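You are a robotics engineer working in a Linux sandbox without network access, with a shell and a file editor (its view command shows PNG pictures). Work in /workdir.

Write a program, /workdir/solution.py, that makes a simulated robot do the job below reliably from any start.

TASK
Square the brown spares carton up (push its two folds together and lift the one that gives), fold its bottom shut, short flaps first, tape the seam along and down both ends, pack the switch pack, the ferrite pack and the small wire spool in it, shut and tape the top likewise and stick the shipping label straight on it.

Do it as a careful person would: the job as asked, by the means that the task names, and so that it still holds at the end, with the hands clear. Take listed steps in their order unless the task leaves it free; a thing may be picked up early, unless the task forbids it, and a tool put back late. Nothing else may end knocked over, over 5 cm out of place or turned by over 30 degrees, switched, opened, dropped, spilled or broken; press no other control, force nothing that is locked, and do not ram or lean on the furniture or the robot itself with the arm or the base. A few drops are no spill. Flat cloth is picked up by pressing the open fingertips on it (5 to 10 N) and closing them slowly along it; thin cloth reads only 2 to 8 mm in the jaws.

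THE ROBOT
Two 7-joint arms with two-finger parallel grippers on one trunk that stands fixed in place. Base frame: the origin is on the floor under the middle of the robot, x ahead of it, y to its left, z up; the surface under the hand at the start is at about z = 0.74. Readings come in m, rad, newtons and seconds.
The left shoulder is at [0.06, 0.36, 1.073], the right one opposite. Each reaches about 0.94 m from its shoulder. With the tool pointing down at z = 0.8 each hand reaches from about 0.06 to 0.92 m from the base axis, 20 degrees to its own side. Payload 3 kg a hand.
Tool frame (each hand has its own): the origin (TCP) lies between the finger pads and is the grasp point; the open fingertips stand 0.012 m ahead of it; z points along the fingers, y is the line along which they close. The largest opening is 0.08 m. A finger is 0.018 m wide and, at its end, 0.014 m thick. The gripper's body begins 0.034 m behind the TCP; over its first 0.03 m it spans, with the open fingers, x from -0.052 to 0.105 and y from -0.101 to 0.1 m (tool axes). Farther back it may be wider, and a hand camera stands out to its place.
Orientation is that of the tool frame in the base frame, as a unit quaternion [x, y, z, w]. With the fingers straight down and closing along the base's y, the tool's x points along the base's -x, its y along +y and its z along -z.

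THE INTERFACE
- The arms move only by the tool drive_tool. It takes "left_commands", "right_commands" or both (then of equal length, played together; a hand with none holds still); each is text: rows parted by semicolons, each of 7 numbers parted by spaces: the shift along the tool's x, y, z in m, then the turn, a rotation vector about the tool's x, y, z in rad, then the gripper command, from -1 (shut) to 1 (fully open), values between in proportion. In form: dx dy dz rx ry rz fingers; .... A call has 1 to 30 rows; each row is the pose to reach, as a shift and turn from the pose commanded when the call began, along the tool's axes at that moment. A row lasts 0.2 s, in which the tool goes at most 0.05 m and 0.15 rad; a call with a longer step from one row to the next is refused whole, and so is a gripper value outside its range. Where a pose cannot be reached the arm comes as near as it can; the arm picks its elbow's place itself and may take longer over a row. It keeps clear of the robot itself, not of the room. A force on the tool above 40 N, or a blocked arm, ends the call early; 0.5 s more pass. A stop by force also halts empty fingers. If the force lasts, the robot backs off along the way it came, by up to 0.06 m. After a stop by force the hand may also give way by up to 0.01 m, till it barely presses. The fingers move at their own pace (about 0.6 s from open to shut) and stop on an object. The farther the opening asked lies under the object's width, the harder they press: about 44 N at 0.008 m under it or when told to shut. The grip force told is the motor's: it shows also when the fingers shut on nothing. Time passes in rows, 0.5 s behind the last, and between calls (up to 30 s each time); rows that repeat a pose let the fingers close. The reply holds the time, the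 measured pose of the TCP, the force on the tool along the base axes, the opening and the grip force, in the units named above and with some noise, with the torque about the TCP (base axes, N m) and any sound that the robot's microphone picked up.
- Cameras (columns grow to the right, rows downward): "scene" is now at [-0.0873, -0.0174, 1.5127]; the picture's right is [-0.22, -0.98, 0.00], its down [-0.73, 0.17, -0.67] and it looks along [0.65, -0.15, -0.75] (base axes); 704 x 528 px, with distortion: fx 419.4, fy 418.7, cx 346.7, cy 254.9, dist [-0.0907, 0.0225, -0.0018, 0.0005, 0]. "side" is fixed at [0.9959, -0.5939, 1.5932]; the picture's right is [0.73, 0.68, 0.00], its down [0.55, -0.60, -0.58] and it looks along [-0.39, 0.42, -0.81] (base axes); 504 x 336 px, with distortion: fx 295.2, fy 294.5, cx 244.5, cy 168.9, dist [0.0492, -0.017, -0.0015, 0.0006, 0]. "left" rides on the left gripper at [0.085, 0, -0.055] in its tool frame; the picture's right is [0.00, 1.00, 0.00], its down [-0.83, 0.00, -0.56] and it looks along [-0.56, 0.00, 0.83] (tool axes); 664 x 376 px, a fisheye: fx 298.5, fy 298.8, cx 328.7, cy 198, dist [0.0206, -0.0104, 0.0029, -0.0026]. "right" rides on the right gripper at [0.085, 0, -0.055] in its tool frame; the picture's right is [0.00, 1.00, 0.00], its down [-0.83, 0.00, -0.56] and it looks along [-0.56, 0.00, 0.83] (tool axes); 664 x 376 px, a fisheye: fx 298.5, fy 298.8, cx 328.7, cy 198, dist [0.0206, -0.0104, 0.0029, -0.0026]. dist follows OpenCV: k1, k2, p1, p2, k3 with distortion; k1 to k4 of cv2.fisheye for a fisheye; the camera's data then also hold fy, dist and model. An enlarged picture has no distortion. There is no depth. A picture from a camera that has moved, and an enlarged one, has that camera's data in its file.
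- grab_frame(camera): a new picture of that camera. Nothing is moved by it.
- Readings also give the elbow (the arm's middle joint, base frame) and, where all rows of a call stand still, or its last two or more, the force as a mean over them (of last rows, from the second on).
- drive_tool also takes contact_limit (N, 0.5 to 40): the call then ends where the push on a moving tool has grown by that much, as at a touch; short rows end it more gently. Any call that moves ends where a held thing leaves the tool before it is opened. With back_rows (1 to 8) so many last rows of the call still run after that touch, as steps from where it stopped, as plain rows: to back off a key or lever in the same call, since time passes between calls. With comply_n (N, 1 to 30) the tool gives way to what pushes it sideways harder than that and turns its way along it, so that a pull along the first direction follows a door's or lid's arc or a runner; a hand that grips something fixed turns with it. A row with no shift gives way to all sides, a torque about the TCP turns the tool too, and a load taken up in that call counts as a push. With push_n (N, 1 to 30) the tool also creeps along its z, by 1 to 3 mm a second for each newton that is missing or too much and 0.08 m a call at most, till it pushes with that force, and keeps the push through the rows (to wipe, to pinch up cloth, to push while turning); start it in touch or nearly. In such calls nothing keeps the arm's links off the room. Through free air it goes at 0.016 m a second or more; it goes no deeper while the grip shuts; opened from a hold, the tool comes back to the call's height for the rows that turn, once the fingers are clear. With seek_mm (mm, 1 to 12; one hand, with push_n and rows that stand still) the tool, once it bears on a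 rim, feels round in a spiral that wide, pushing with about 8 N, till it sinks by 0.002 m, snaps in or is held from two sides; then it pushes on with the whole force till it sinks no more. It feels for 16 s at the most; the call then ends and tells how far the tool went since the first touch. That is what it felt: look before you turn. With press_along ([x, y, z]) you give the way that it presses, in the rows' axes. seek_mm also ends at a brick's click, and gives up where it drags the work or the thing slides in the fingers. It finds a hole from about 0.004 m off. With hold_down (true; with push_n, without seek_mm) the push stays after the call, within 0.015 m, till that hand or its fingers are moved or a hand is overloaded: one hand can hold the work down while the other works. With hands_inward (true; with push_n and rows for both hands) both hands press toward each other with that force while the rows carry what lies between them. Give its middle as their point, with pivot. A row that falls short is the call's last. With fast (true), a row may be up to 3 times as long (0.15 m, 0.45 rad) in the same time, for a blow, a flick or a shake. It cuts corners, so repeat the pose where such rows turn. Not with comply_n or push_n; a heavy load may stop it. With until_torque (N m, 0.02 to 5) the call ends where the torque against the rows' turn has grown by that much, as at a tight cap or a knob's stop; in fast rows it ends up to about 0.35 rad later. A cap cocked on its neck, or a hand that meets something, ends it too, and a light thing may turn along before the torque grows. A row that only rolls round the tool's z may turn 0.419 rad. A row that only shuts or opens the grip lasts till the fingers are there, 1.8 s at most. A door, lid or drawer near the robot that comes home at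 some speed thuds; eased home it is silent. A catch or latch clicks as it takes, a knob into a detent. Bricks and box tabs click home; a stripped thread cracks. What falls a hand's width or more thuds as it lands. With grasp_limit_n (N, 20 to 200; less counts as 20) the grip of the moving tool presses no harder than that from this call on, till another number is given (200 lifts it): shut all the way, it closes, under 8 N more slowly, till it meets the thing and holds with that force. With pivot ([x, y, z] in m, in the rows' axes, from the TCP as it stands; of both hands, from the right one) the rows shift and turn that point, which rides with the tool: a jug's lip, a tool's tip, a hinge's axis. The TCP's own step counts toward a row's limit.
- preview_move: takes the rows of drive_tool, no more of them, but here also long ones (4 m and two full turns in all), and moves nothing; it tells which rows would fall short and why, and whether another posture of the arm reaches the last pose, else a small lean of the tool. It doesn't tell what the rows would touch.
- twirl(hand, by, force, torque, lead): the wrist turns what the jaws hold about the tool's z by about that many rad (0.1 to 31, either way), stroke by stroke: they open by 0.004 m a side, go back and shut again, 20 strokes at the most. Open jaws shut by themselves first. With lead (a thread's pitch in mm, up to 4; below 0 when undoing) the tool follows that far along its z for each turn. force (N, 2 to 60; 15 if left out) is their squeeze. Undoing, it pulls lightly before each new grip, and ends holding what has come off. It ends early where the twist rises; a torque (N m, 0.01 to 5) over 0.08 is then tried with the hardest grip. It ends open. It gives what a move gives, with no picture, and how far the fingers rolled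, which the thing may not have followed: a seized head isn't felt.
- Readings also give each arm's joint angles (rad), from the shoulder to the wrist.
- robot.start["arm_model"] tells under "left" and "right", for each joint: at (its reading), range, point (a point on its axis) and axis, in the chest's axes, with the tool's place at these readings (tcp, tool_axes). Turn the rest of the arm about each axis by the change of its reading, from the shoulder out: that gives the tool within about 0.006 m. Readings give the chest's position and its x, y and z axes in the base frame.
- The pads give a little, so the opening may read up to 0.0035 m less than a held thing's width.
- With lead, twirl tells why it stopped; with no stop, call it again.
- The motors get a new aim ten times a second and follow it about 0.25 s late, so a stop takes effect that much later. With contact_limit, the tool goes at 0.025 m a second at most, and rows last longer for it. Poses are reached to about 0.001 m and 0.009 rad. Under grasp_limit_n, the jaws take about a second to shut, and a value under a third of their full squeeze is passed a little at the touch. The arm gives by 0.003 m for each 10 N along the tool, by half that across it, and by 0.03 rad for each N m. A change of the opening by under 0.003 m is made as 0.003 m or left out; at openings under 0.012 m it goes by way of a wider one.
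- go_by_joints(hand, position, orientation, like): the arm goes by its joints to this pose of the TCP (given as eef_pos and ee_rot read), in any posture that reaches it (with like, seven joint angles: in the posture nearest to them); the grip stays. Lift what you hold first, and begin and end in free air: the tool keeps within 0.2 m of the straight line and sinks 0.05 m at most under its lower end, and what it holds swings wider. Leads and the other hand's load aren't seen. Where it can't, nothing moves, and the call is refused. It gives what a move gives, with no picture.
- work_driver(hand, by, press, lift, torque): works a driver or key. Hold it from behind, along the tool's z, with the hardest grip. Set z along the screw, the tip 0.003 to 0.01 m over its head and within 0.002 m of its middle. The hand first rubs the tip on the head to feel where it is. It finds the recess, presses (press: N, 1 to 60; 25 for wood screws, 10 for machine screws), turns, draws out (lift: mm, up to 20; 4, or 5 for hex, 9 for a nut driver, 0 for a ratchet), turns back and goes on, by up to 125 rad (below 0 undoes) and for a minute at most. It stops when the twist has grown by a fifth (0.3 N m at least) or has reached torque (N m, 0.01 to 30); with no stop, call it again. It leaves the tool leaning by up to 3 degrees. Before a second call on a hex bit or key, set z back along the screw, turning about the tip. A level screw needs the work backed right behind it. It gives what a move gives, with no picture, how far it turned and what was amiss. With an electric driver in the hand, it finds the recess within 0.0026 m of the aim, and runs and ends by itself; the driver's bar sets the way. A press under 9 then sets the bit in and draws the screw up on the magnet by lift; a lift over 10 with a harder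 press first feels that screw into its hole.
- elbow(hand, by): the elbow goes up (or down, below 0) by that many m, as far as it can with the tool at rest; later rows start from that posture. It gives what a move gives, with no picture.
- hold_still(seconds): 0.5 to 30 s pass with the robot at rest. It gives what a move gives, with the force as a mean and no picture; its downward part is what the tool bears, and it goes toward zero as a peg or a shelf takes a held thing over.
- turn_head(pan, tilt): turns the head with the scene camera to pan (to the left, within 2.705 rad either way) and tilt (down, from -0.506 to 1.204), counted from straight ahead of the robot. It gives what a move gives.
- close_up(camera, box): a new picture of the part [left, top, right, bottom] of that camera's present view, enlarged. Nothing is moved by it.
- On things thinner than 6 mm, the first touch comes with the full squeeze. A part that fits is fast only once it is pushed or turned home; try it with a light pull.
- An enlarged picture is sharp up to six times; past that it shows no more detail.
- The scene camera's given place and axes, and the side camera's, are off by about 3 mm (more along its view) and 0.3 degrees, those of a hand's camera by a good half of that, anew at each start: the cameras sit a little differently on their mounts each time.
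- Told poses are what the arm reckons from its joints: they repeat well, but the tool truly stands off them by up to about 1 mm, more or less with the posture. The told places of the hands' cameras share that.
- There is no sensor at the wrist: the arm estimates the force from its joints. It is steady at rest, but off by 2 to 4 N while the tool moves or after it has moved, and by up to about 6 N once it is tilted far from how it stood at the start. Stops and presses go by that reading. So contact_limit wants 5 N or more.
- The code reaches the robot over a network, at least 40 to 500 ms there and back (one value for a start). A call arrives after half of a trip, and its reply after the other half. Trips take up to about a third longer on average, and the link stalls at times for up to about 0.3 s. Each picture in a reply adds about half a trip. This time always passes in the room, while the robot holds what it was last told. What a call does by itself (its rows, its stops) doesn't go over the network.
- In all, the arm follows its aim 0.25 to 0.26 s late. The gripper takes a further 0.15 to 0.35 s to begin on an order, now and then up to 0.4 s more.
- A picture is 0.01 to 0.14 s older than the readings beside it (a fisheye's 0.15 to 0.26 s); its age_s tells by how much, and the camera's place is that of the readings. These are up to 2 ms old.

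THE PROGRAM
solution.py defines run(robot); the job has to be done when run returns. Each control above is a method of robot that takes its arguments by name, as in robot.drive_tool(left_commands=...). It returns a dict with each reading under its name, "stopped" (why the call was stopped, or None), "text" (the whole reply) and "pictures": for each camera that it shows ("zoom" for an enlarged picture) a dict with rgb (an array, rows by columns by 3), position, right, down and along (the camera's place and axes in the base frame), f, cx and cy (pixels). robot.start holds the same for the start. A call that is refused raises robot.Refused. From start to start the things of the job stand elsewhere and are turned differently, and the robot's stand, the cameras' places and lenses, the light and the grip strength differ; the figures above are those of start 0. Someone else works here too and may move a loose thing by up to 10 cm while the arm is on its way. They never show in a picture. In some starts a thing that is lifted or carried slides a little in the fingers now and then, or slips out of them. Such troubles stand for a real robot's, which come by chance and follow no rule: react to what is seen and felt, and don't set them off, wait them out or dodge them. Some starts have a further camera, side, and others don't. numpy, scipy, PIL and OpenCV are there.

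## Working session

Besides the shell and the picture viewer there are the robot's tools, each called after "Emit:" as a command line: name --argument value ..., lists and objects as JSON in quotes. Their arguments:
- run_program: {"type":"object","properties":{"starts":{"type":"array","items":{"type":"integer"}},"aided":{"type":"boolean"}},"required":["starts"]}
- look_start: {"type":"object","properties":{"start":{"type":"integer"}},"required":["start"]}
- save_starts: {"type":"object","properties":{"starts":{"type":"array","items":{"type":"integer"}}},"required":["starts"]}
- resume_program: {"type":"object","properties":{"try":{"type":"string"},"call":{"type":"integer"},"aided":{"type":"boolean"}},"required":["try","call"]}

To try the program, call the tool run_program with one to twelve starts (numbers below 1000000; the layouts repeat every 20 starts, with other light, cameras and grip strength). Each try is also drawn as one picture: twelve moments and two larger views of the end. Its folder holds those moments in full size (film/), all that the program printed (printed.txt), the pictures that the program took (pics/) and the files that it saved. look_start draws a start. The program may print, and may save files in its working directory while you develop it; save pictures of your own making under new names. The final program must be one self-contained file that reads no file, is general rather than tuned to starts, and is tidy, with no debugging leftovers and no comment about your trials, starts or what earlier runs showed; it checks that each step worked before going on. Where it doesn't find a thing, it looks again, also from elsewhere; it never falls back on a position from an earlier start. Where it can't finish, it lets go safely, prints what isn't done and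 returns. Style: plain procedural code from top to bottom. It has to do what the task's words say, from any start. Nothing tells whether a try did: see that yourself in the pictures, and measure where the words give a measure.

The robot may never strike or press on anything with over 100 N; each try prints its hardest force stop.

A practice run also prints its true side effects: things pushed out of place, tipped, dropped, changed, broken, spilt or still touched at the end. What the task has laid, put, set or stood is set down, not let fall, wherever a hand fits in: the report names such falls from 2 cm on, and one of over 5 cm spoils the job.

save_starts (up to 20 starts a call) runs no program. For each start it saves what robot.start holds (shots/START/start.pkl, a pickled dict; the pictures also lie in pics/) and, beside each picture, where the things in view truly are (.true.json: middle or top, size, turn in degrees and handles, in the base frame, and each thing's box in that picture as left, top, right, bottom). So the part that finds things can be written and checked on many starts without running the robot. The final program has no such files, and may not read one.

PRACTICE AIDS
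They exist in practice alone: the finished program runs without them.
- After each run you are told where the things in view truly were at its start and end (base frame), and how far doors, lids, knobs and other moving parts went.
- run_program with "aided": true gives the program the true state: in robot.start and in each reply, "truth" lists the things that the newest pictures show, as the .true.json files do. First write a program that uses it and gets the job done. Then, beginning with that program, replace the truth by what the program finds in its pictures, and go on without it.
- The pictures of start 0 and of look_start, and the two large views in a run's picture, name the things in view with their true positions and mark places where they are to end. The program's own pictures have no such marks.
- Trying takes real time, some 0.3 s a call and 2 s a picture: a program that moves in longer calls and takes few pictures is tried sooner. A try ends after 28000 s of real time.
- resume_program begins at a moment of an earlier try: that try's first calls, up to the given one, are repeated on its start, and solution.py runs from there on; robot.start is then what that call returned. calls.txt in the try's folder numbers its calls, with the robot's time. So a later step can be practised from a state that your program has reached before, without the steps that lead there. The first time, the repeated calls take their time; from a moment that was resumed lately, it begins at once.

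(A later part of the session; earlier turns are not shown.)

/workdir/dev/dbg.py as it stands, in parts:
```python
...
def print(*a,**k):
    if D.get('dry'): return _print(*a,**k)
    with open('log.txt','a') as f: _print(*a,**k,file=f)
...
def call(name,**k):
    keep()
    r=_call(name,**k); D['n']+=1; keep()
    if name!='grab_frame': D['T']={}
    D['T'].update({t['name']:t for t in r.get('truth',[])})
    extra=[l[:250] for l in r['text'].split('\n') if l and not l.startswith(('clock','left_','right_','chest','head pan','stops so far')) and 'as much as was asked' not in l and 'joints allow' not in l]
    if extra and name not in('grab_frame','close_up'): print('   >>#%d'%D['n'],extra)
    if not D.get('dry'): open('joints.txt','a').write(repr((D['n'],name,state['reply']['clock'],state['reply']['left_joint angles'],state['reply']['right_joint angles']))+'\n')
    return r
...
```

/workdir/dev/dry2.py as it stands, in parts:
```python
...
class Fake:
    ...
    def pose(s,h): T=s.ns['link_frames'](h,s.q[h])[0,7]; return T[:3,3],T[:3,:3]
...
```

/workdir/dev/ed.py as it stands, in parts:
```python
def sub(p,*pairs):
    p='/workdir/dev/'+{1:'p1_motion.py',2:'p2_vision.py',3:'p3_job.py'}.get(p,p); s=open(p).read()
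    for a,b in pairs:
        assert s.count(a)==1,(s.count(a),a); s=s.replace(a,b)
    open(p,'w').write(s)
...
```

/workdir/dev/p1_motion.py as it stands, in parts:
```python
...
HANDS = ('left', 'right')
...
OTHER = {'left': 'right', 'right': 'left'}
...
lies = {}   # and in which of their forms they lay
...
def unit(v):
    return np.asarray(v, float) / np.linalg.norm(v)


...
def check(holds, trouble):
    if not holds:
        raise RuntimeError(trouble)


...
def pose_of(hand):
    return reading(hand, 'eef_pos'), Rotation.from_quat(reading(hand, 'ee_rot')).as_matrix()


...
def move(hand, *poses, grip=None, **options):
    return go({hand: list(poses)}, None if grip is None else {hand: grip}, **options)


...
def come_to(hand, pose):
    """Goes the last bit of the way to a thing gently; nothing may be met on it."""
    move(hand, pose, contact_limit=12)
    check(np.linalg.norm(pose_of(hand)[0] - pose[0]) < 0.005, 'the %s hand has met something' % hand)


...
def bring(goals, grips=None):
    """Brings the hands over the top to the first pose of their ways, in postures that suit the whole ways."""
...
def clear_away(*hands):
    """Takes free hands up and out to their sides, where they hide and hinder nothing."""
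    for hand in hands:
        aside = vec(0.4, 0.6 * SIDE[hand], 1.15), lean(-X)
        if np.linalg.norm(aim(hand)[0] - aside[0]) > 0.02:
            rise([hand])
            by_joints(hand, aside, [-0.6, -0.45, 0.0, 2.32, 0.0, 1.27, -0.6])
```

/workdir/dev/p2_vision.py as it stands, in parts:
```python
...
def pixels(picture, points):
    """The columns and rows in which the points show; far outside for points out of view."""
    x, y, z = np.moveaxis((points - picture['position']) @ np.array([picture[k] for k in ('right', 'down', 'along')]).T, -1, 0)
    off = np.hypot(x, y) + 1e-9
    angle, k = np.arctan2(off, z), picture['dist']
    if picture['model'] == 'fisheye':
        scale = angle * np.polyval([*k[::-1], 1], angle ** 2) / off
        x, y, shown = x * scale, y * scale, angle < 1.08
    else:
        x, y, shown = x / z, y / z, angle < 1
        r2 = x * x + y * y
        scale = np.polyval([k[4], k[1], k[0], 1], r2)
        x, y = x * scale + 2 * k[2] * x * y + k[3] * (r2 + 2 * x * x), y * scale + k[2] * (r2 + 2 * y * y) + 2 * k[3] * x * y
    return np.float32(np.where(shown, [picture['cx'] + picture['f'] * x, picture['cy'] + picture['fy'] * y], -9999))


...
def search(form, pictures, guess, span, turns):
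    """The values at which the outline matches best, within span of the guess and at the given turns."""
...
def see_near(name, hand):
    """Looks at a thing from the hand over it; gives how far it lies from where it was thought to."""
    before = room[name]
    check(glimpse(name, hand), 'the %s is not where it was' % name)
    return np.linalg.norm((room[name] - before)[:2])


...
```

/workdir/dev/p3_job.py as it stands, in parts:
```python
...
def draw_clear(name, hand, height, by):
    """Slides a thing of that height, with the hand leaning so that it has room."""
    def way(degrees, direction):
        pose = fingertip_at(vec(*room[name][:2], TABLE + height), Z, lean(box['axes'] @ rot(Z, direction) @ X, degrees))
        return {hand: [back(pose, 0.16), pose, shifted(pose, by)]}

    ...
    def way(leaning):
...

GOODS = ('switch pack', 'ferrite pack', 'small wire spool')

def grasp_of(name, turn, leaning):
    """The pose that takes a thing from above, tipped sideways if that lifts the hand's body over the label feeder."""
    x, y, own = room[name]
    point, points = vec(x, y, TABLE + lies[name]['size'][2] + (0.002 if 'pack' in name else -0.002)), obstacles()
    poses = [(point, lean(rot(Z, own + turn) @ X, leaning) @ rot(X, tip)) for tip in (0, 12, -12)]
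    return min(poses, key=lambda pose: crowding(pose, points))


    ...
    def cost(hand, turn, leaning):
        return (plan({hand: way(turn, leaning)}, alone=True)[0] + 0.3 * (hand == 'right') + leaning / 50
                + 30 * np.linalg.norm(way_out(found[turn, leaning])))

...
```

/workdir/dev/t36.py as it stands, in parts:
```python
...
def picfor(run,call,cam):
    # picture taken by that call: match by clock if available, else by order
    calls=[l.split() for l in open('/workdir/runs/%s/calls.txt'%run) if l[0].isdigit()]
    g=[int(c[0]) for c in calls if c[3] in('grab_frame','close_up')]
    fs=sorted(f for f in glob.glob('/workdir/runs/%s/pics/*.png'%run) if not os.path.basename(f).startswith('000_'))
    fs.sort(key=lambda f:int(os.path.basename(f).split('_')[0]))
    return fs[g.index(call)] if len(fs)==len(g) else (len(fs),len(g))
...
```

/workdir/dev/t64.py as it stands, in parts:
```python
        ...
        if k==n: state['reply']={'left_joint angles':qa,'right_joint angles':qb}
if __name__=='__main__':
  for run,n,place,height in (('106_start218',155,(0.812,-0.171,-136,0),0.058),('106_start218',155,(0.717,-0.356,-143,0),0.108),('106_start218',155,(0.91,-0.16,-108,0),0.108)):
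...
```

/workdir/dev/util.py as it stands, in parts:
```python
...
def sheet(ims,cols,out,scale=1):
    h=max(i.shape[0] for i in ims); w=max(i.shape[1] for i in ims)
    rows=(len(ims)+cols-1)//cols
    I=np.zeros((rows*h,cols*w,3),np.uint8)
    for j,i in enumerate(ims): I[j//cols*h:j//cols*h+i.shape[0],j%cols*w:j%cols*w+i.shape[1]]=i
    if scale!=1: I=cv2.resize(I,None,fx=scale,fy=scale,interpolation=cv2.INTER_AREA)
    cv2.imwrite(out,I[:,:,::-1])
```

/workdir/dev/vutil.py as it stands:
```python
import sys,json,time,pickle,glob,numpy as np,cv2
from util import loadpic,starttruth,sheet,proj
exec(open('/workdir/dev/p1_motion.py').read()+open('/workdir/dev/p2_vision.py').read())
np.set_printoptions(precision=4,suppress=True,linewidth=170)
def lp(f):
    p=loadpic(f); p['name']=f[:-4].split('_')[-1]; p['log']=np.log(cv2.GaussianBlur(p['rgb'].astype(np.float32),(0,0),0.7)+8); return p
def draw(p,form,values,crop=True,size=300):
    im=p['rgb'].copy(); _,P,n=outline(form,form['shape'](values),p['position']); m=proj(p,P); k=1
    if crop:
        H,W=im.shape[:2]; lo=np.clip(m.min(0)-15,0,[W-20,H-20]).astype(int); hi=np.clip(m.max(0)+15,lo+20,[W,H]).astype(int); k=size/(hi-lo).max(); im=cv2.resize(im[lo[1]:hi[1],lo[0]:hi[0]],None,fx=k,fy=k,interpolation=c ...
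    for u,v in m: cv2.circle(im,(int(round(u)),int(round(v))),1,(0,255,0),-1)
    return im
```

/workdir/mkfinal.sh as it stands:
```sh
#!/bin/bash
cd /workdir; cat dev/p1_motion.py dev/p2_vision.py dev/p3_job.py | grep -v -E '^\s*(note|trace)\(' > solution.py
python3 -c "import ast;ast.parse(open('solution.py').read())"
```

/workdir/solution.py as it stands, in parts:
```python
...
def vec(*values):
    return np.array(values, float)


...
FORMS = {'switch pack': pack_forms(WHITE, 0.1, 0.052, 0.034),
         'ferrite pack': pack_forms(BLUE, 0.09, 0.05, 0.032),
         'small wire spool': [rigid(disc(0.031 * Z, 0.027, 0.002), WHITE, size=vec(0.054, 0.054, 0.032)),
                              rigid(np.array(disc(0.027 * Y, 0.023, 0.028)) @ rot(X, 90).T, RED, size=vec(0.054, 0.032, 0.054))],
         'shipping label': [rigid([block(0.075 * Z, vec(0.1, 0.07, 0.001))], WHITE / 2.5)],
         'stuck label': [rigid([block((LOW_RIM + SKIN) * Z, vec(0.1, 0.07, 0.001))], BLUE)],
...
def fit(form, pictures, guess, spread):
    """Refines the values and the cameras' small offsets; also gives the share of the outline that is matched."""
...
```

View /workdir/pics/a.png

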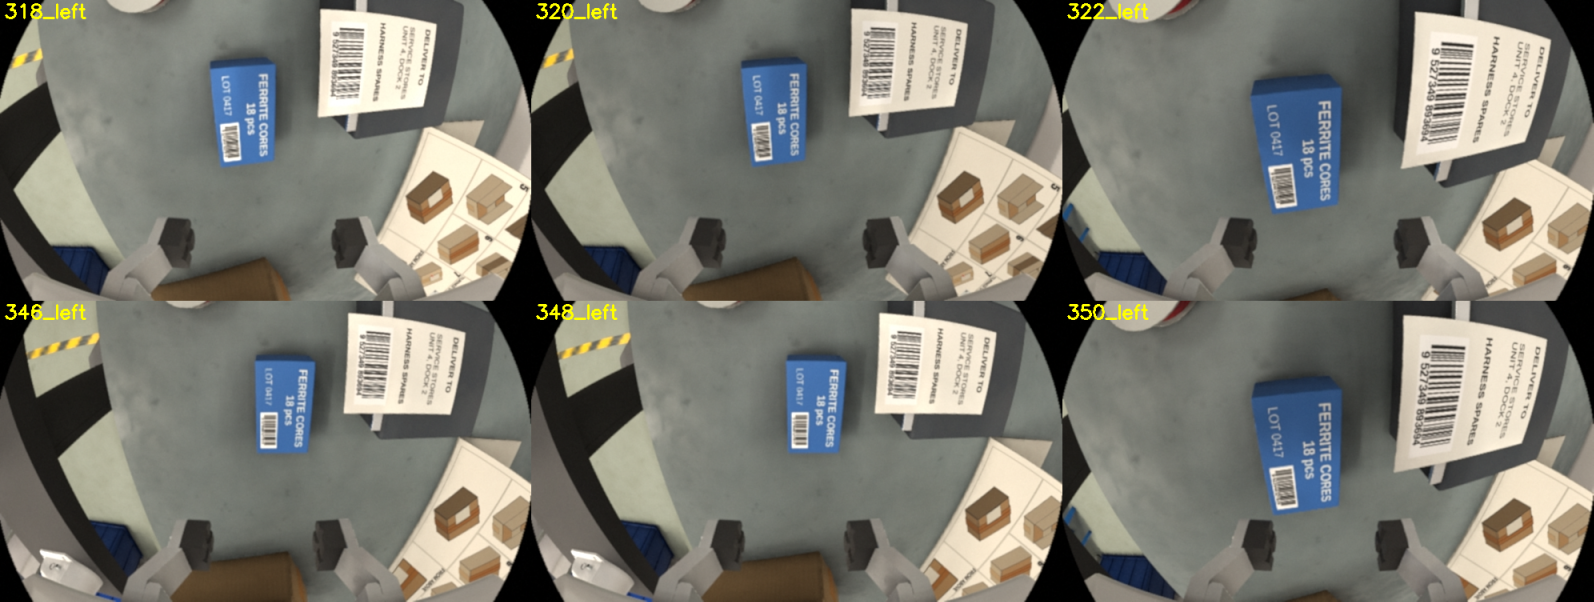

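```bash
cd /workdir/dev && cat > t70.py <<'E'
from vutil import *
import os
d='/workdir/runs/109_start229/pics/'
name='ferrite pack'
for n in ['314_scene','342_scene','367_scene','392_scene','416_scene','318_left','322_left','346_left','348_left','350_left','375_left']:
    p=lp(d+n+'.png')
    out=[]
    for form in FORMS[name]:
        v,m=fit(form,[p],vec(0.579,0.119,92),vec(0.02,0.02,10))
        out.append('%s %.2f'%(v.round(3),m))
    print(n,' | '.join(out))
E
python3 t70.py; cd ..; for sc in "223 207" "228 234" "234 188"; do set -- $sc; echo "== $1"; awk -v c=$2 '$1>=c-22 && $1<=c+3 {printf "%s:%s(%s) ", $1,$4,$2}' runs/109_start$1/calls.txt; echo; done; grep -n 'come_to' solution.py; sed -n '1342,1381p' solution.py; sed -n '1005,1020p' solution.py
```

```text
314_scene [ 0.57   0.116 92.481] 0.68 | [ 0.57   0.116 92.171] 1.00 | [ 0.566  0.114 93.683] 0.88 | [ 0.563  0.115 92.112] 1.00
342_scene [ 0.573  0.117 92.321] 0.68 | [ 0.572  0.117 92.337] 1.00 | [ 0.568  0.115 93.838] 0.93 | [ 0.566  0.117 91.739] 1.00
367_scene [ 0.572  0.117 92.519] 0.68 | [ 0.572  0.117 92.507] 1.00 | [ 0.568  0.115 93.843] 0.93 | [ 0.566  0.116 91.958] 1.00
392_scene [ 0.572  0.117 92.427] 0.68 | [ 0.572  0.118 92.307] 1.00 | [ 0.568  0.115 93.604] 0.95 | [ 0.566  0.117 92.097] 1.00
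416_scene [ 0.572  0.117 92.506] 0.68 | [ 0.572  0.117 92.382] 1.00 | [ 0.568  0.115 93.427] 0.92 | [ 0.566  0.116 92.088] 1.00
318_left [ 0.577  0.119 92.74 ] 0.85 | [ 0.577  0.118 92.475] 1.00 | [ 0.58   0.127 92.503] 0.58 | [ 0.572  0.117 97.333] 0.44
322_left [ 0.577  0.12  92.637] 0.85 | [ 0.577  0.117 92.548] 1.00 | [ 0.58   0.13  91.795] 0.53 | [ 0.571  0.117 94.439] 0.45
346_left [ 0.58   0.121 92.179] 0.85 | [ 0.58   0.119 91.986] 1.00 | [ 0.585  0.127 92.302] 0.62 | [ 0.577  0.119 98.502] 0.43
348_left [ 0.58   0.121 92.133] 0.85 | [ 0.58   0.119 91.921] 1.00 | [ 0.585  0.127 92.195] 0.60 | [ 0.575  0.119 96.513] 0.48
350_left [ 0.58   0.121 92.315] 0.85 | [ 0.58   0.119 92.039] 1.00 | [ 0.583  0.132 91.384] 0.53 | [ 0.574  0.119 94.22 ] 0.47
375_left [ 0.58   0.121 92.289] 0.85 | [ 0.58   0.118 92.133] 1.00 | [ 0.583  0.131 91.751] 0.52 | [ 0.574  0.118 94.076] 0.45
== 223
185:grab_frame(429.0) 186:grab_frame(429.3) 187:grab_frame(429.6) 188:drive_tool(432.4) 189:drive_tool(434.3) 190:drive_tool(440.0) 191:drive_tool(442.9) 192:drive_tool(445.0) 193:grab_frame(445.2) 194:grab_frame(445.5) 195:grab_frame(445.8) 196:grab_frame(446.3) 197:grab_frame(446.7) 198:drive_tool(449.2) 199:go_by_joints(454.1) 200:drive_tool(457.5) 201:grab_frame(457.7) 202:grab_frame(458.0) 203:drive_tool(459.6) 204:grab_frame(459.8) 205:drive_tool(461.4) 206:drive_tool(463.3) 207:hold_still(464.8) 208:drive_tool(466.0) 209:drive_tool(467.8) 210:drive_tool(469.1) 
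== 228
212:drive_tool(482.3) 213:drive_tool(484.2) 214:drive_tool(486.0) 215:drive_tool(491.3) 216:grab_frame(491.5) 217:grab_frame(492.0) 218:grab_frame(492.4) 219:grab_frame(493.0) 220:drive_tool(495.8) 221:go_by_joints(498.4) 222:drive_tool(500.3) 223:go_by_joints(503.3) 224:turn_head(504.7) 225:grab_frame(504.9) 226:drive_tool(509.0) 227:grab_frame(509.3) 228:grab_frame(509.7) 229:grab_frame(510.1) 230:drive_tool(511.9) 231:grab_frame(512.1) 232:drive_tool(513.9) 233:drive_tool(515.7) 234:hold_still(517.5) 235:drive_tool(518.6) 236:drive_tool(520.6) 237:drive_tool(522.6) 
== 234
166:drive_tool(361.0) 167:drive_tool(366.7) 168:drive_tool(369.6) 169:drive_tool(371.7) 170:grab_frame(371.9) 171:grab_frame(372.1) 172:grab_frame(372.4) 173:grab_frame(372.8) 174:drive_tool(375.4) 175:go_by_joints(378.1) 176:drive_tool(379.9) 177:go_by_joints(382.6) 178:turn_head(383.8) 179:grab_frame(384.0) 180:grab_frame(384.3) 181:drive_tool(390.6) 182:grab_frame(390.7) 183:grab_frame(390.9) 184:drive_tool(392.5) 185:grab_frame(392.7) 186:drive_tool(394.3) 187:drive_tool(396.0) 188:hold_still(397.6) 189:drive_tool(398.6) 190:drive_tool(400.5) 191:drive_tool(402.0) 
196:def come_to(hand, pose):
1137:    come_to('right', grasp())
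1461:    come_to(hand, poses[1])
def turn_over():
    """Rolls the carton upright between the fingertips of both hands, with a new hold half way."""
    def at(hand, angle, height, lift, gap):
        out = SIDE[hand] * Y
        axes = lean(out, 78.001 + 24 * angle / 180)
        edge = np.sign(-axes[:, 0] @ out) * 0.0088
        point = vec(-0.04, 0, height - TALL / 2) + out * (HALF_WIDTH + SKIN + gap) - axes @ vec(edge, 0, 0.012)
        point += edge * unit(axes[:, 0] - out * (axes[:, 0] @ out))
        s, c = sincos(angle)
        middle = (abs(s) * (HALF_LENGTH + SKIN) + abs(c) * TALL / 2 + lift) * Z
        swung = rot(Z, np.interp(angle, [0, 90], [-state['swivel'], bearing(room['station']['axes'][:, 0] @ box['axes'])]))
        return placed((swung @ (rot(Y, angle) @ point + middle), swung @ rot(Y, angle) @ axes))

    def parts(swivel):
        state['swivel'] = swivel  # to spare the left wrist, the closing hands turn the carton so far; the roll turns it back
        return (together(at, (0, high, 0.1, 0.05), (0, high, 0, 0.04)),
                together(at, *[(angle, high, 0.015, squeeze) for angle in range(0, 91, 10)]),
                together(at, *[(angle, low, 0.015, squeeze) for angle in range(90, 181, 10)]),
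                together(at, (180, low, 0, 0.01), (180, low, 0.03, 0.04), (180, low, 0.15, 0.06)))

    if box['rim'] == HIGH_RIM:
        if state['again']:
            see_standing()
        high, low, squeeze = 0.15, 0.088, -0.003
        swivel, = easiest(lambda swivel: joined(*parts(swivel)), [(0,), (3,), (6,), (9,), (12,)])
        coming, first, second, leaving = parts(swivel)
        bring(joined(coming, first, second, leaving), {'left': 1, 'right': 1})
        go(together(at, (0, high, 0, 0.04), (0, high, 0, 0.012 + 0.0015 * swivel)), step=0.03)
        go(together(at, (0, high, 0, squeeze)), step=0.005)
        go(first, step=0.025)
        go(together(at, (90, high, -0.001, squeeze)), step=0.006)
        go(together(at, (90, high, 0, 0.008), (90, low, 0, 0.008)), step=0.012)
        go(together(at, (90, low, 0, squeeze)), step=0.005)
        go(second, step=0.025)
        go(together(at, (180, low, -0.001, squeeze)), step=0.006)
        box.update(axes=room['station']['axes'], rim=LOW_RIM, top=TALL, shear=180 - box['shear'], flaps=[0] * 4)
        go(leaving, step=0.02, slack=0.1)
    see_standing()
    spread_long_flaps()

def spread_long_flaps():
    """Bends both long flaps outward, so that the hands get at the short flaps and into the carton."""
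    def at(hand, angle, lift=0.0):
        out = SIDE[hand] * Y
        point, normal = on_flap(out, -angle, 0.056)
        return up(placed(fingertip_at(point - 2 * SKIN * normal, -normal, lean(out, np.interp(angle, [0, 90], [22, 10])))), lift)

    if max(box['flaps'][2:]) > -40:
        bring(together(at, (-15, 0.08), -15, 45, 105, (55, 0.12)), {'left': -1, 'right': -1})
        go(together(at, -15), step=0.02)
        play(together(at, *range(-10, 106, 5), 105))
        go(together(at, 80, 55, (55, 0.12)), step=0.02)
        see_standing(flaps=[*box['flaps'][:2], -54, -54])
        check(max(box['flaps'][2:]) < -40, 'the long flaps do not stay spread')
```

```bash
cd /workdir/dev && cat > t71.py <<'E'
from vutil import *
import os
def picfor(run,call):
    calls=[l.split() for l in open('/workdir/runs/%s/calls.txt'%run) if l[0].isdigit()]
    g=[int(c[0]) for c in calls if c[3] in('grab_frame','close_up')]
    fs=sorted(f for f in glob.glob('/workdir/runs/%s/pics/*.png'%run) if not os.path.basename(f).startswith('000_'))
    fs.sort(key=lambda f:int(os.path.basename(f).split('_')[0]))
    assert len(fs)==len(g)
    return fs[g.index(call)]
if __name__=='__main__':
  ims=[]
  for run,cs,t in [('109_start223',(197,202,204),(0.352,-0.005,-147)),('109_start228',(225,229,231),(0.337,0.142,-177)),('109_start234',(180,183,185),(0.513,0.159,26))]:
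    for c in cs:
        f=picfor(run,c); p=lp(f); out=[]; best=[]
        for form in FORMS['switch pack']:
            v,m=fit(form,[p],vec(*t),vec(0.02,0.02,10)); out.append('%s %.2f'%(v.round(3),m)); best.append((m,v,form))
        print(run,c,os.path.basename(f),' | '.join(out))
        if p['name']!='scene':
            im=draw(p,FORMS['switch pack'][0],best[0][1],crop=False); cv2.putText(im,run[-3:]+' '+str(c),(5,22),0,0.8,(255,255,0),2); ims.append(im)
  sheet(ims,2,'/workdir/pics/a.png',0.9)
E
python3 t71.py
```

```text
109_start223 197 233_scene.png [   0.351   -0.006 -147.233] 1.00 | [   0.354   -0.006 -147.285] 0.73 | [   0.348   -0.012 -147.483] 0.78 | [   0.353   -0.007 -144.48 ] 0.73
109_start223 202 238_left.png [   0.351   -0.005 -146.953] 1.00 | [   0.351   -0.005 -146.879] 0.96 | [   0.356   -0.001 -157.708] 0.50 | [   0.35    -0.005 -156.94 ] 0.42
109_start223 204 240_left.png [   0.352   -0.005 -146.959] 1.00 | [   0.344   -0.01  -146.987] 0.70 | [   0.353    0.002 -147.169] 0.64 | [   0.341   -0.006 -147.143] 0.51
109_start228 225 262_scene.png [   0.323    0.142 -179.163] 0.17 | [   0.336    0.153 -179.409] 0.16 | [   0.337    0.142 -177.   ] 0.00 | [   0.336    0.154 -179.453] 0.11
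109_start228 229 266_left.png [   0.337    0.142 -177.   ] 0.00 | [   0.337    0.142 -177.   ] 0.00 | [   0.337    0.142 -177.   ] 0.00 | [   0.337    0.142 -177.   ] 0.00
109_start228 231 268_left.png [   0.337    0.142 -177.   ] 0.00 | [   0.337    0.142 -177.   ] 0.00 | [   0.337    0.142 -177.   ] 0.00 | [   0.337    0.142 -177.   ] 0.00
109_start234 180 211_scene.png [ 0.516  0.162 25.926] 1.00 | [ 0.521  0.162 25.099] 0.98 | [ 0.511  0.153 26.203] 0.67 | [ 0.518  0.162 35.862] 0.57
109_start234 183 214_left.png [ 0.511  0.159 25.695] 0.97 | [ 0.504  0.156 25.73 ] 0.74 | [ 0.518  0.156 25.493] 0.78 | [ 0.507  0.156 37.053] 0.34
109_start234 185 216_left.png [ 0.511  0.16  25.652] 1.00 | [ 0.503  0.156 25.771] 0.75 | [ 0.518  0.158 25.73 ] 0.58 | [ 0.505  0.151 23.682] 0.51
```

View /workdir/pics/a.png

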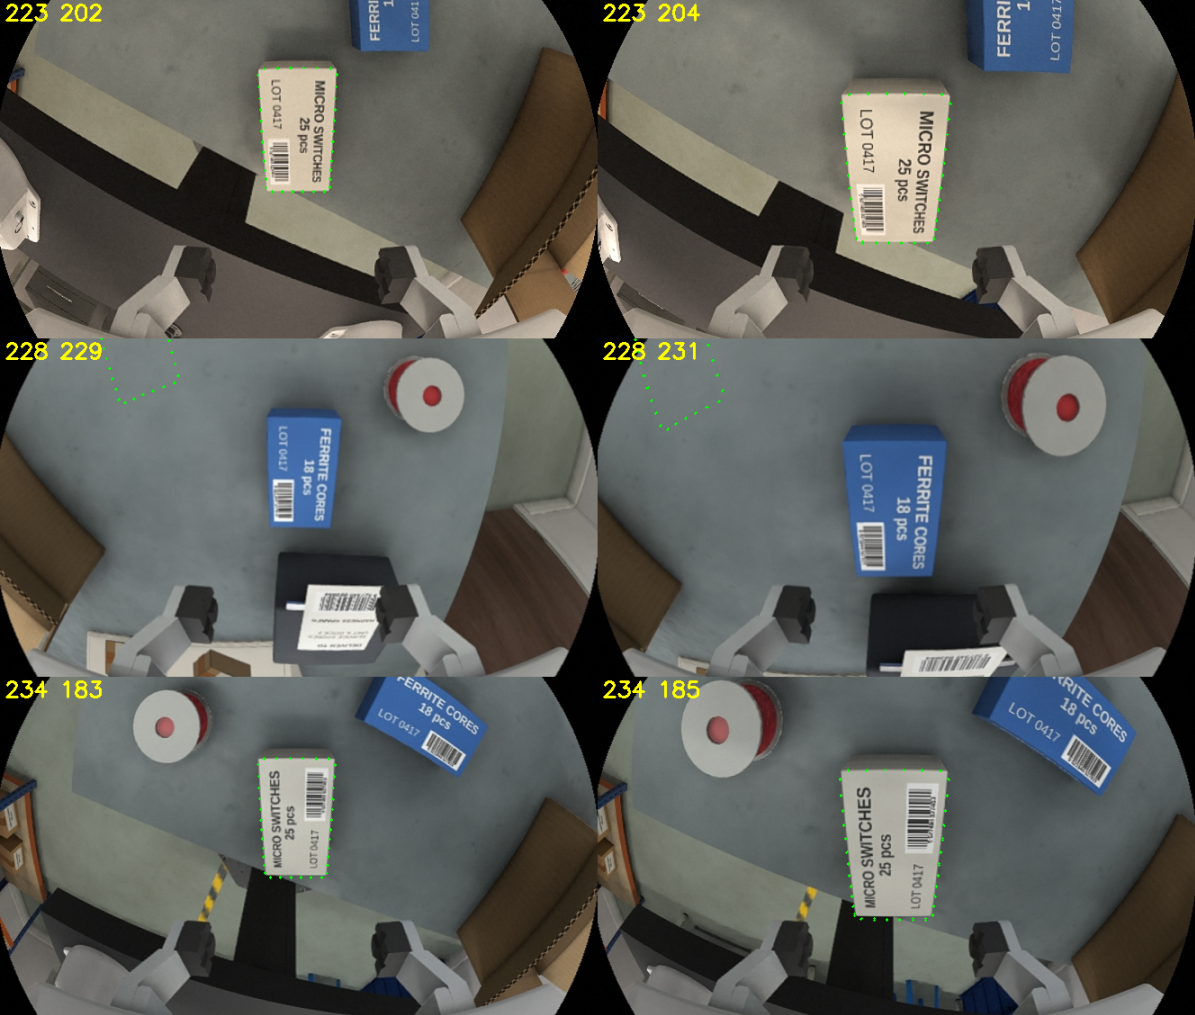

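```bash
cd /workdir/dev && cat > t72.py <<'E'
from t71 import *
ims=[]
for run,c0,name,t in [('109_start223',204,'switch pack',(0.352,-0.005,-147)),('109_start228',231,'ferrite pack',(0.47,0.241,-9)),('109_start234',185,'switch pack',(0.513,0.159,26))]:
    calls=[l.split() for l in open('/workdir/runs/%s/calls.txt'%run) if l[0].isdigit()]
    g=[int(c[0]) for c in calls if c[3]=='grab_frame' and c0<=int(c[0])<c0+32]
    shown=0
    for c in g:
        f=picfor(run,c); p=lp(f)
        if p['name']!='left': continue
        best=[]
        for form in FORMS[name][:2]:
            for guess in (vec(*t),search(form,[p],vec(*t),0.11,range(-45,46,9))):
                v,m=fit(form,[p],guess,vec(0.02,0.02,10)); best.append((m,v,form))
        m,v,form=max(best,key=lambda b:b[0])
        print(run,c,os.path.basename(f),v.round(4),'%.2f'%m,'cam',p['position'].round(3))
        if m>0.8 and c>c0 and not shown and p['position'][2]<1.0:
            shown=1; im=draw(p,form,vec(*t),crop=False); cv2.putText(im,run[-3:]+' '+str(c),(5,22),0,0.8,(255,255,0),2); ims.append(im)
sheet(ims,3,'/workdir/pics/a.png',0.8)
E
python3 t72.py
```

```text
109_start223 204 240_left.png [   0.3517   -0.0053 -146.9594] 1.00 cam [0.423 0.042 0.896]
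109_start223 217 254_left.png [   0.2384   -0.0821 -120.7806] 0.15 cam [ 0.418 -0.079  1.076]
109_start223 226 263_left.png [   0.3383    0.0488 -148.0181] 1.00 cam [0.41  0.094 0.951]
109_start223 227 264_left.png [   0.3383    0.0486 -147.9869] 1.00 cam [0.41  0.094 0.951]
109_start223 229 266_left.png [   0.3384    0.0486 -147.9866] 0.97 cam [0.411 0.095 0.895]
109_start228 231 268_left.png [ 0.4706  0.2413 -8.5583] 1.00 cam [0.387 0.254 0.893]
109_start228 244 282_left.png [ 0.5325  0.1786 34.4152] 0.31 cam [0.388 0.05  1.075]
109_start228 251 289_left.png [  0.4887   0.1766 -11.3833] 1.00 cam [0.576 0.159 0.949]
109_start228 252 290_left.png [  0.4888   0.1767 -11.4253] 1.00 cam [0.576 0.159 0.949]
109_start228 253 291_left.png [  0.4889   0.1766 -11.4475] 1.00 cam [0.576 0.159 0.949]
109_start228 255 293_left.png [  0.489    0.1763 -11.4742] 1.00 cam [0.573 0.16  0.894]
109_start234 185 216_left.png [ 0.5113  0.1597 25.6518] 1.00 cam [0.588 0.197 0.896]
109_start234 198 230_left.png [ 0.4266  0.0346 35.3849] 0.27 cam [0.533 0.015 1.076]
109_start234 205 237_left.png [ 0.5271  0.099  27.6708] 1.00 cam [0.608 0.143 0.95 ]
109_start234 206 238_left.png [ 0.527   0.0993 27.6461] 1.00 cam [0.608 0.143 0.95 ]
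109_start234 208 240_left.png [ 0.5267  0.0989 27.7195] 1.00 cam [0.602 0.14  0.896]
```

View /workdir/pics/a.png

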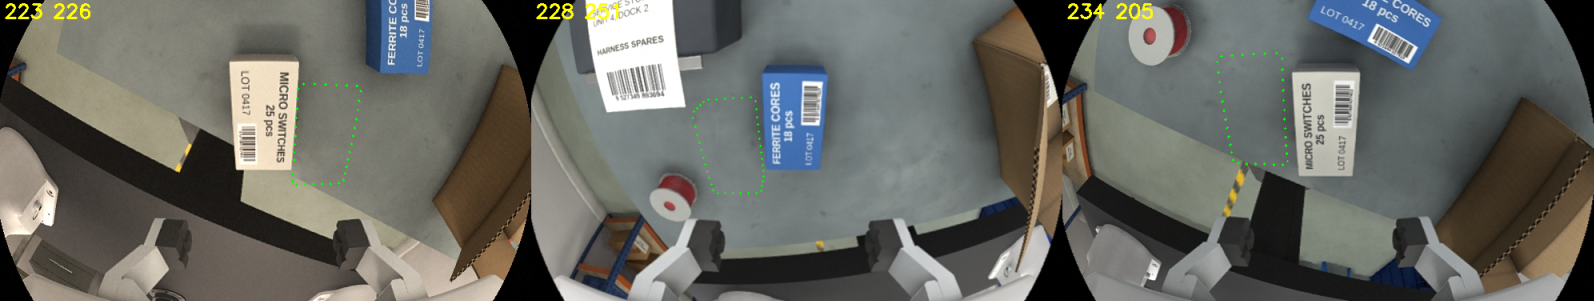

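```bash
cd /workdir
sed -n '1129,1142p' solution.py; grep -n "def pack" -A62 dev/p3_job.py | sed -n '20,64p'; cat dev/ed.py; sed -n '70,100p' dev/dbg.py
```

```text
def take_gun(grasp, onward, name, newtons):
    """Takes the gun as it lies, in a posture that suits the way that follows."""
    form = lies['tape gun']
    bring({'right': [up(grasp(), 0.12), grasp()] + onward}, {'right': 0.4})
    hover('tape gun', 'right', grasp)
    check(lies['tape gun'] is form, 'the tape gun lies another way')
    room.setdefault('gun home', room['tape gun'])
    move('right', up(grasp(), 0.04), step=0.02)
    come_to('right', grasp())
    width = 0.034 if form['lie'][0] % 180 else 0.022
    take_hold('right', name, width - 0.004, width + 0.003, newtons)
    move('right', up(grasp(), 0.03), step=0.01)


689-            return
690-    find_goods(name)
691-    along, height = slot_for(name), 0.068 if 'pack' in name else 0.073
692-    turns = range(0, 360, 60 if lies[name] is FORMS['small wire spool'][0] else 180)
693-    found = {choice: grasp_of(name, *choice) for choice in itertools.product(turns, (0, 15) if along > 0 else (0,))}
694-    hand, turn, leaning = min(((hand, *choice) for hand in HANDS for choice in found), key=lambda option: cost(*option))
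695-    clear_away(OTHER[hand])
696-    opening = (lies[name]['size'][1] + 0.016) / 0.04 - 1
697-    bring({hand: way(turn, leaning)}, {hand: opening})
698-    see_near(name, hand)
699-    if np.linalg.norm((room[name] - room['shipping label'])[:2]) < 0.15:
700-        glimpse('shipping label', hand, 0.016)
701-    by = way_out(grasp_of(name, turn, leaning))
702-    if np.linalg.norm(by) > 0.005:
703-        draw_clear(name, hand, lies[name]['size'][2], by + 0.015 * unit(by))
704-        bring({hand: way(turn, leaning)}, {hand: opening})
705-    hover(name, hand, lambda: grasp_of(name, turn, leaning))
706-    poses, size = way(turn, leaning), lies[name]['size']
707-    check(np.linalg.norm(way_out(poses[1])) < 0.015, 'the hand has no room at the %s' % name)
708-    move(hand, up(poses[1], 0.025), step=0.02)
709-    come_to(hand, poses[1])
710-    take_hold(hand, name, size[1] - 0.006, size[1] + 0.003, 20)
711-    note('gripped')
712-    move(hand, up(poses[1], 0.02), step=0.01)
713-    move(hand, *poses[2:5])
714-    move(hand, up(poses[5], 0.05), step=0.03)
715-    move(hand, poses[5], contact_limit=12)
716-    note('inside')
717-    check(pose_of(hand)[0][2] < poses[5][0][2] + 0.022, 'the %s does not go down into the carton' % name)
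718-    release(hand, opening)
719-    move(hand, poses[4])
720-    see_standing()
721-    check(see_inside(name) is not None, 'the %s does not show in the carton' % name)
722-    box['goods'][name] = along, size[2] < 0.04
723-
724-
725-# ---------------------------------------------------------------- labelling
726-
727-LABEL_LANE = 0.037  # from the seam to the middle of the left flap
728-
729-
730-def label_pinch(origin, axes, along, height, pitch):
731-    """The pose with the fingertips at that place of a label's own axes, pointing along it and down by pitch."""
732-    hand_axes = axes @ rot(Y, pitch - 90) @ lean(Y, state['label lean'])
def sub(p,*pairs):
    p='/workdir/dev/'+{1:'p1_motion.py',2:'p2_vision.py',3:'p3_job.py'}.get(p,p); s=open(p).read()
    for a,b in pairs:
        assert s.count(a)==1,(s.count(a),a); s=s.replace(a,b)
    open(p,'w').write(s)
def swap(p,start,end,new):
    p='/workdir/dev/'+{1:'p1_motion.py',2:'p2_vision.py',3:'p3_job.py'}.get(p,p); s=open(p).read()
    a=s.index(start); b=s.index(end,a) if end else len(s); open(p,'w').write(s[:a]+new+s[b:])
            except EOFError: pass
        else: st=pickle.load(open(d+'states.pkl','rb'))
        for n in sorted(st):
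            if n<RESUME[1]: pickle.dump((n,st[n]),open('states2.pkl','ab'))
        a,b,c,*l=pickle.loads(st[RESUME[1]]); state.update(a); room.update(b); box.update(c); state['held']={h:(v+(0.022,))[:3] for h,v in state['held'].items()}
        for n,(k,i) in (l[0] if l else {}).items(): lies[n]=LYING if k=='lying' else STANDING if k=='standing' else FORMS[k][i]
        for n in ('tape gun','gun home'):
            if len(room.get(n,()))==3: room[n]=vec(*(room[n][:2]+(rot(Z,room[n][2])@ROLL)[:2]),room[n][2],0)
        if not l:
            room['start']=vec(*room['start'][:2],TABLE); box['goods']={}; lies.update({n:FORMS[n][0] for n in FORMS if n in room}); lies['carton']=LYING
LIMITS=[[-2.86234, 2.86234], [-1.72788, 1.72788], [-2.86234, 2.86234], [0.10472, 3.03687], [-2.86234, 2.86234], [-0.57596, 3.12414], [-3.64774, 2.07694]]

def true_values(form):
    T=D['T']; C='brown spares carton'; n=form_name(form)[0]
    try:
        if form is LYING: c=T[C]; return vec(*c['centre'][:2],c['yaw']+90,T[C+' left wall']['now'])
        if form is STANDING:
            w=T.get(C+' left wall') or T[C+' right wall']; sh=w['now']; c=T[C]; e='bottom' if box['rim']>0.1 else 'top'
            yaw=bearing(box['axes'][:,0]); yaw+=wrap(c['yaw']-yaw,180); s,k=sincos(sh if e=='bottom' else 180-sh)
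            o=vec(*c['centre'])+rot(Z,yaw)@vec(0.075*k,0.075*s+SKIN,0)
            return vec(*o[:2],yaw,sh if e=='bottom' else 180-sh,*[T.get('%s %s %s flap'%(C,w,e),{}).get('now',np.nan) for w in (('left','right') if e=='bottom' else ('right','left'))+('back','front')])
        t=T['red '+n if 'gun' in n else 'shipping label' if 'label' in n else n]
        if 'gun' in n:
            v=vec(0,0,t['yaw'],0); o,a=gun_frame(v,*form['lie']); return vec(*(vec(*t['centre'])-o)[:2],t['yaw'],0)
        return vec(*t['centre'][:2],t['yaw']+90*('label' in n))
    except KeyError: return None
def trace(pictures,fits):
    values,match,form=fits[-1]; n,i=form_name(form); t=true_values(form); s=''
    if t is not None:
        e=values-t; e[:2]*=1000; e[2]=0 if 'spool' in n else wrap(e[2],180); s='ERR '+' '.join('%.1f'%v for v in e)
    rest=' '.join('%s%d:%.2f'%(form_name(f)[0][0],form_name(f)[1],q) for _,q,f in fits[-2:-4:-1])
```

```bash
cd /workdir && python3 - <<'E'
import sys; sys.path.insert(0,'dev')
from ed import *
sub(1,("    move(hand, pose, contact_limit=12)\n    check(np.linalg.norm(pose_of(hand)[0] - pose[0]) < 0.005","    move(hand, pose, step=0.0016, contact_limit=10)\n    check(np.linalg.norm(pose_of(hand)[0] - pose[0]) < 0.005"))
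sub(3,("""    turns = range(0, 360, 60 if lies[name] is FORMS['small wire spool'][0] else 180)
    found = {choice: grasp_of(name, *choice) for choice in itertools.product(turns, (0, 15) if along > 0 else (0,))}
    hand, turn, leaning = min(((hand, *choice) for hand in HANDS for choice in found), key=lambda option: cost(*option))
    clear_away(OTHER[hand])
    opening = (lies[name]['size'][1] + 0.016) / 0.04 - 1
    bring({hand: way(turn, leaning)}, {hand: opening})
    see_near(name, hand)
""","""    for _ in range(2):  # from close by, the thing may turn out to lie on another side than it seemed to
        size, turns = lies[name]['size'], range(0, 360, 60 if lies[name] is FORMS['small wire spool'][0] else 180)
        found = {choice: grasp_of(name, *choice) for choice in itertools.product(turns, (0, 15) if along > 0 else (0,))}
        hand, turn, leaning = min(((hand, *choice) for hand in HANDS for choice in found), key=lambda option: cost(*option))
        clear_away(OTHER[hand])
        opening = (size[1] + 0.016) / 0.04 - 1
        bring({hand: way(turn, leaning)}, {hand: opening})
        see_near(name, hand)
        if np.array_equal(lies[name]['size'], size):
            break
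"""),
("draw_clear(name, hand, lies[name]['size'][2], by + 0.015 * unit(by))","draw_clear(name, hand, size[2], by + 0.015 * unit(by))"),
("""    poses, size = way(turn, leaning), lies[name]['size']
""","""    check(np.array_equal(lies[name]['size'], size), 'the %s lies another way' % name)
    poses = way(turn, leaning)
"""))
E
./mkfinal.sh; diff dev/old/v109/solution.py solution.py; python3 -m pyflakes solution.py; mkdir -p dev/old/v110 && cp solution.py dev/p1_motion.py dev/p2_vision.py dev/p3_job.py dev/old/v110/; awk 'length>130' solution.py | wc -l
```

```text
198c198
<     move(hand, pose, contact_limit=12)
---
>     move(hand, pose, step=0.0016, contact_limit=10)
1444,1450c1444,1453
<     turns = range(0, 360, 60 if lies[name] is FORMS['small wire spool'][0] else 180)
<     found = {choice: grasp_of(name, *choice) for choice in itertools.product(turns, (0, 15) if along > 0 else (0,))}
<     hand, turn, leaning = min(((hand, *choice) for hand in HANDS for choice in found), key=lambda option: cost(*option))
<     clear_away(OTHER[hand])
<     opening = (lies[name]['size'][1] + 0.016) / 0.04 - 1
<     bring({hand: way(turn, leaning)}, {hand: opening})
<     see_near(name, hand)
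---
>     for _ in range(2):  # from close by, the thing may turn out to lie on another side than it seemed to
>         size, turns = lies[name]['size'], range(0, 360, 60 if lies[name] is FORMS['small wire spool'][0] else 180)
>         found = {choice: grasp_of(name, *choice) for choice in itertools.product(turns, (0, 15) if along > 0 else (0,))}
>         hand, turn, leaning = min(((hand, *choice) for hand in HANDS for choice in found), key=lambda option: cost(*option))
>         clear_away(OTHER[hand])
>         opening = (size[1] + 0.016) / 0.04 - 1
>         bring({hand: way(turn, leaning)}, {hand: opening})
>         see_near(name, hand)
>         if np.array_equal(lies[name]['size'], size):
>             break
1455c1458
<         draw_clear(name, hand, lies[name]['size'][2], by + 0.015 * unit(by))
---
>         draw_clear(name, hand, size[2], by + 0.015 * unit(by))
1458c1461,1462
<     poses, size = way(turn, leaning), lies[name]['size']
---
>     check(np.array_equal(lies[name]['size'], size), 'the %s lies another way' % name)
>     poses = way(turn, leaning)
0
python3.13: No module named pyflakes
```

```bash
cd /workdir && sed -i 's/step=0.0016, contact_limit=10/step=0.0016, contact_limit=12/' dev/p1_motion.py && ./mkfinal.sh && cp solution.py dev/p1_motion.py dev/p2_vision.py dev/p3_job.py dev/old/v110/ && grep -n 'step=0.0016' solution.py; grep -cE 'note\(|trace\(|D\[' solution.py; python3 -c "import solution; print('ok')"; rm -rf __pycache__
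```

```text
198:    move(hand, pose, step=0.0016, contact_limit=12)
0
ok
```

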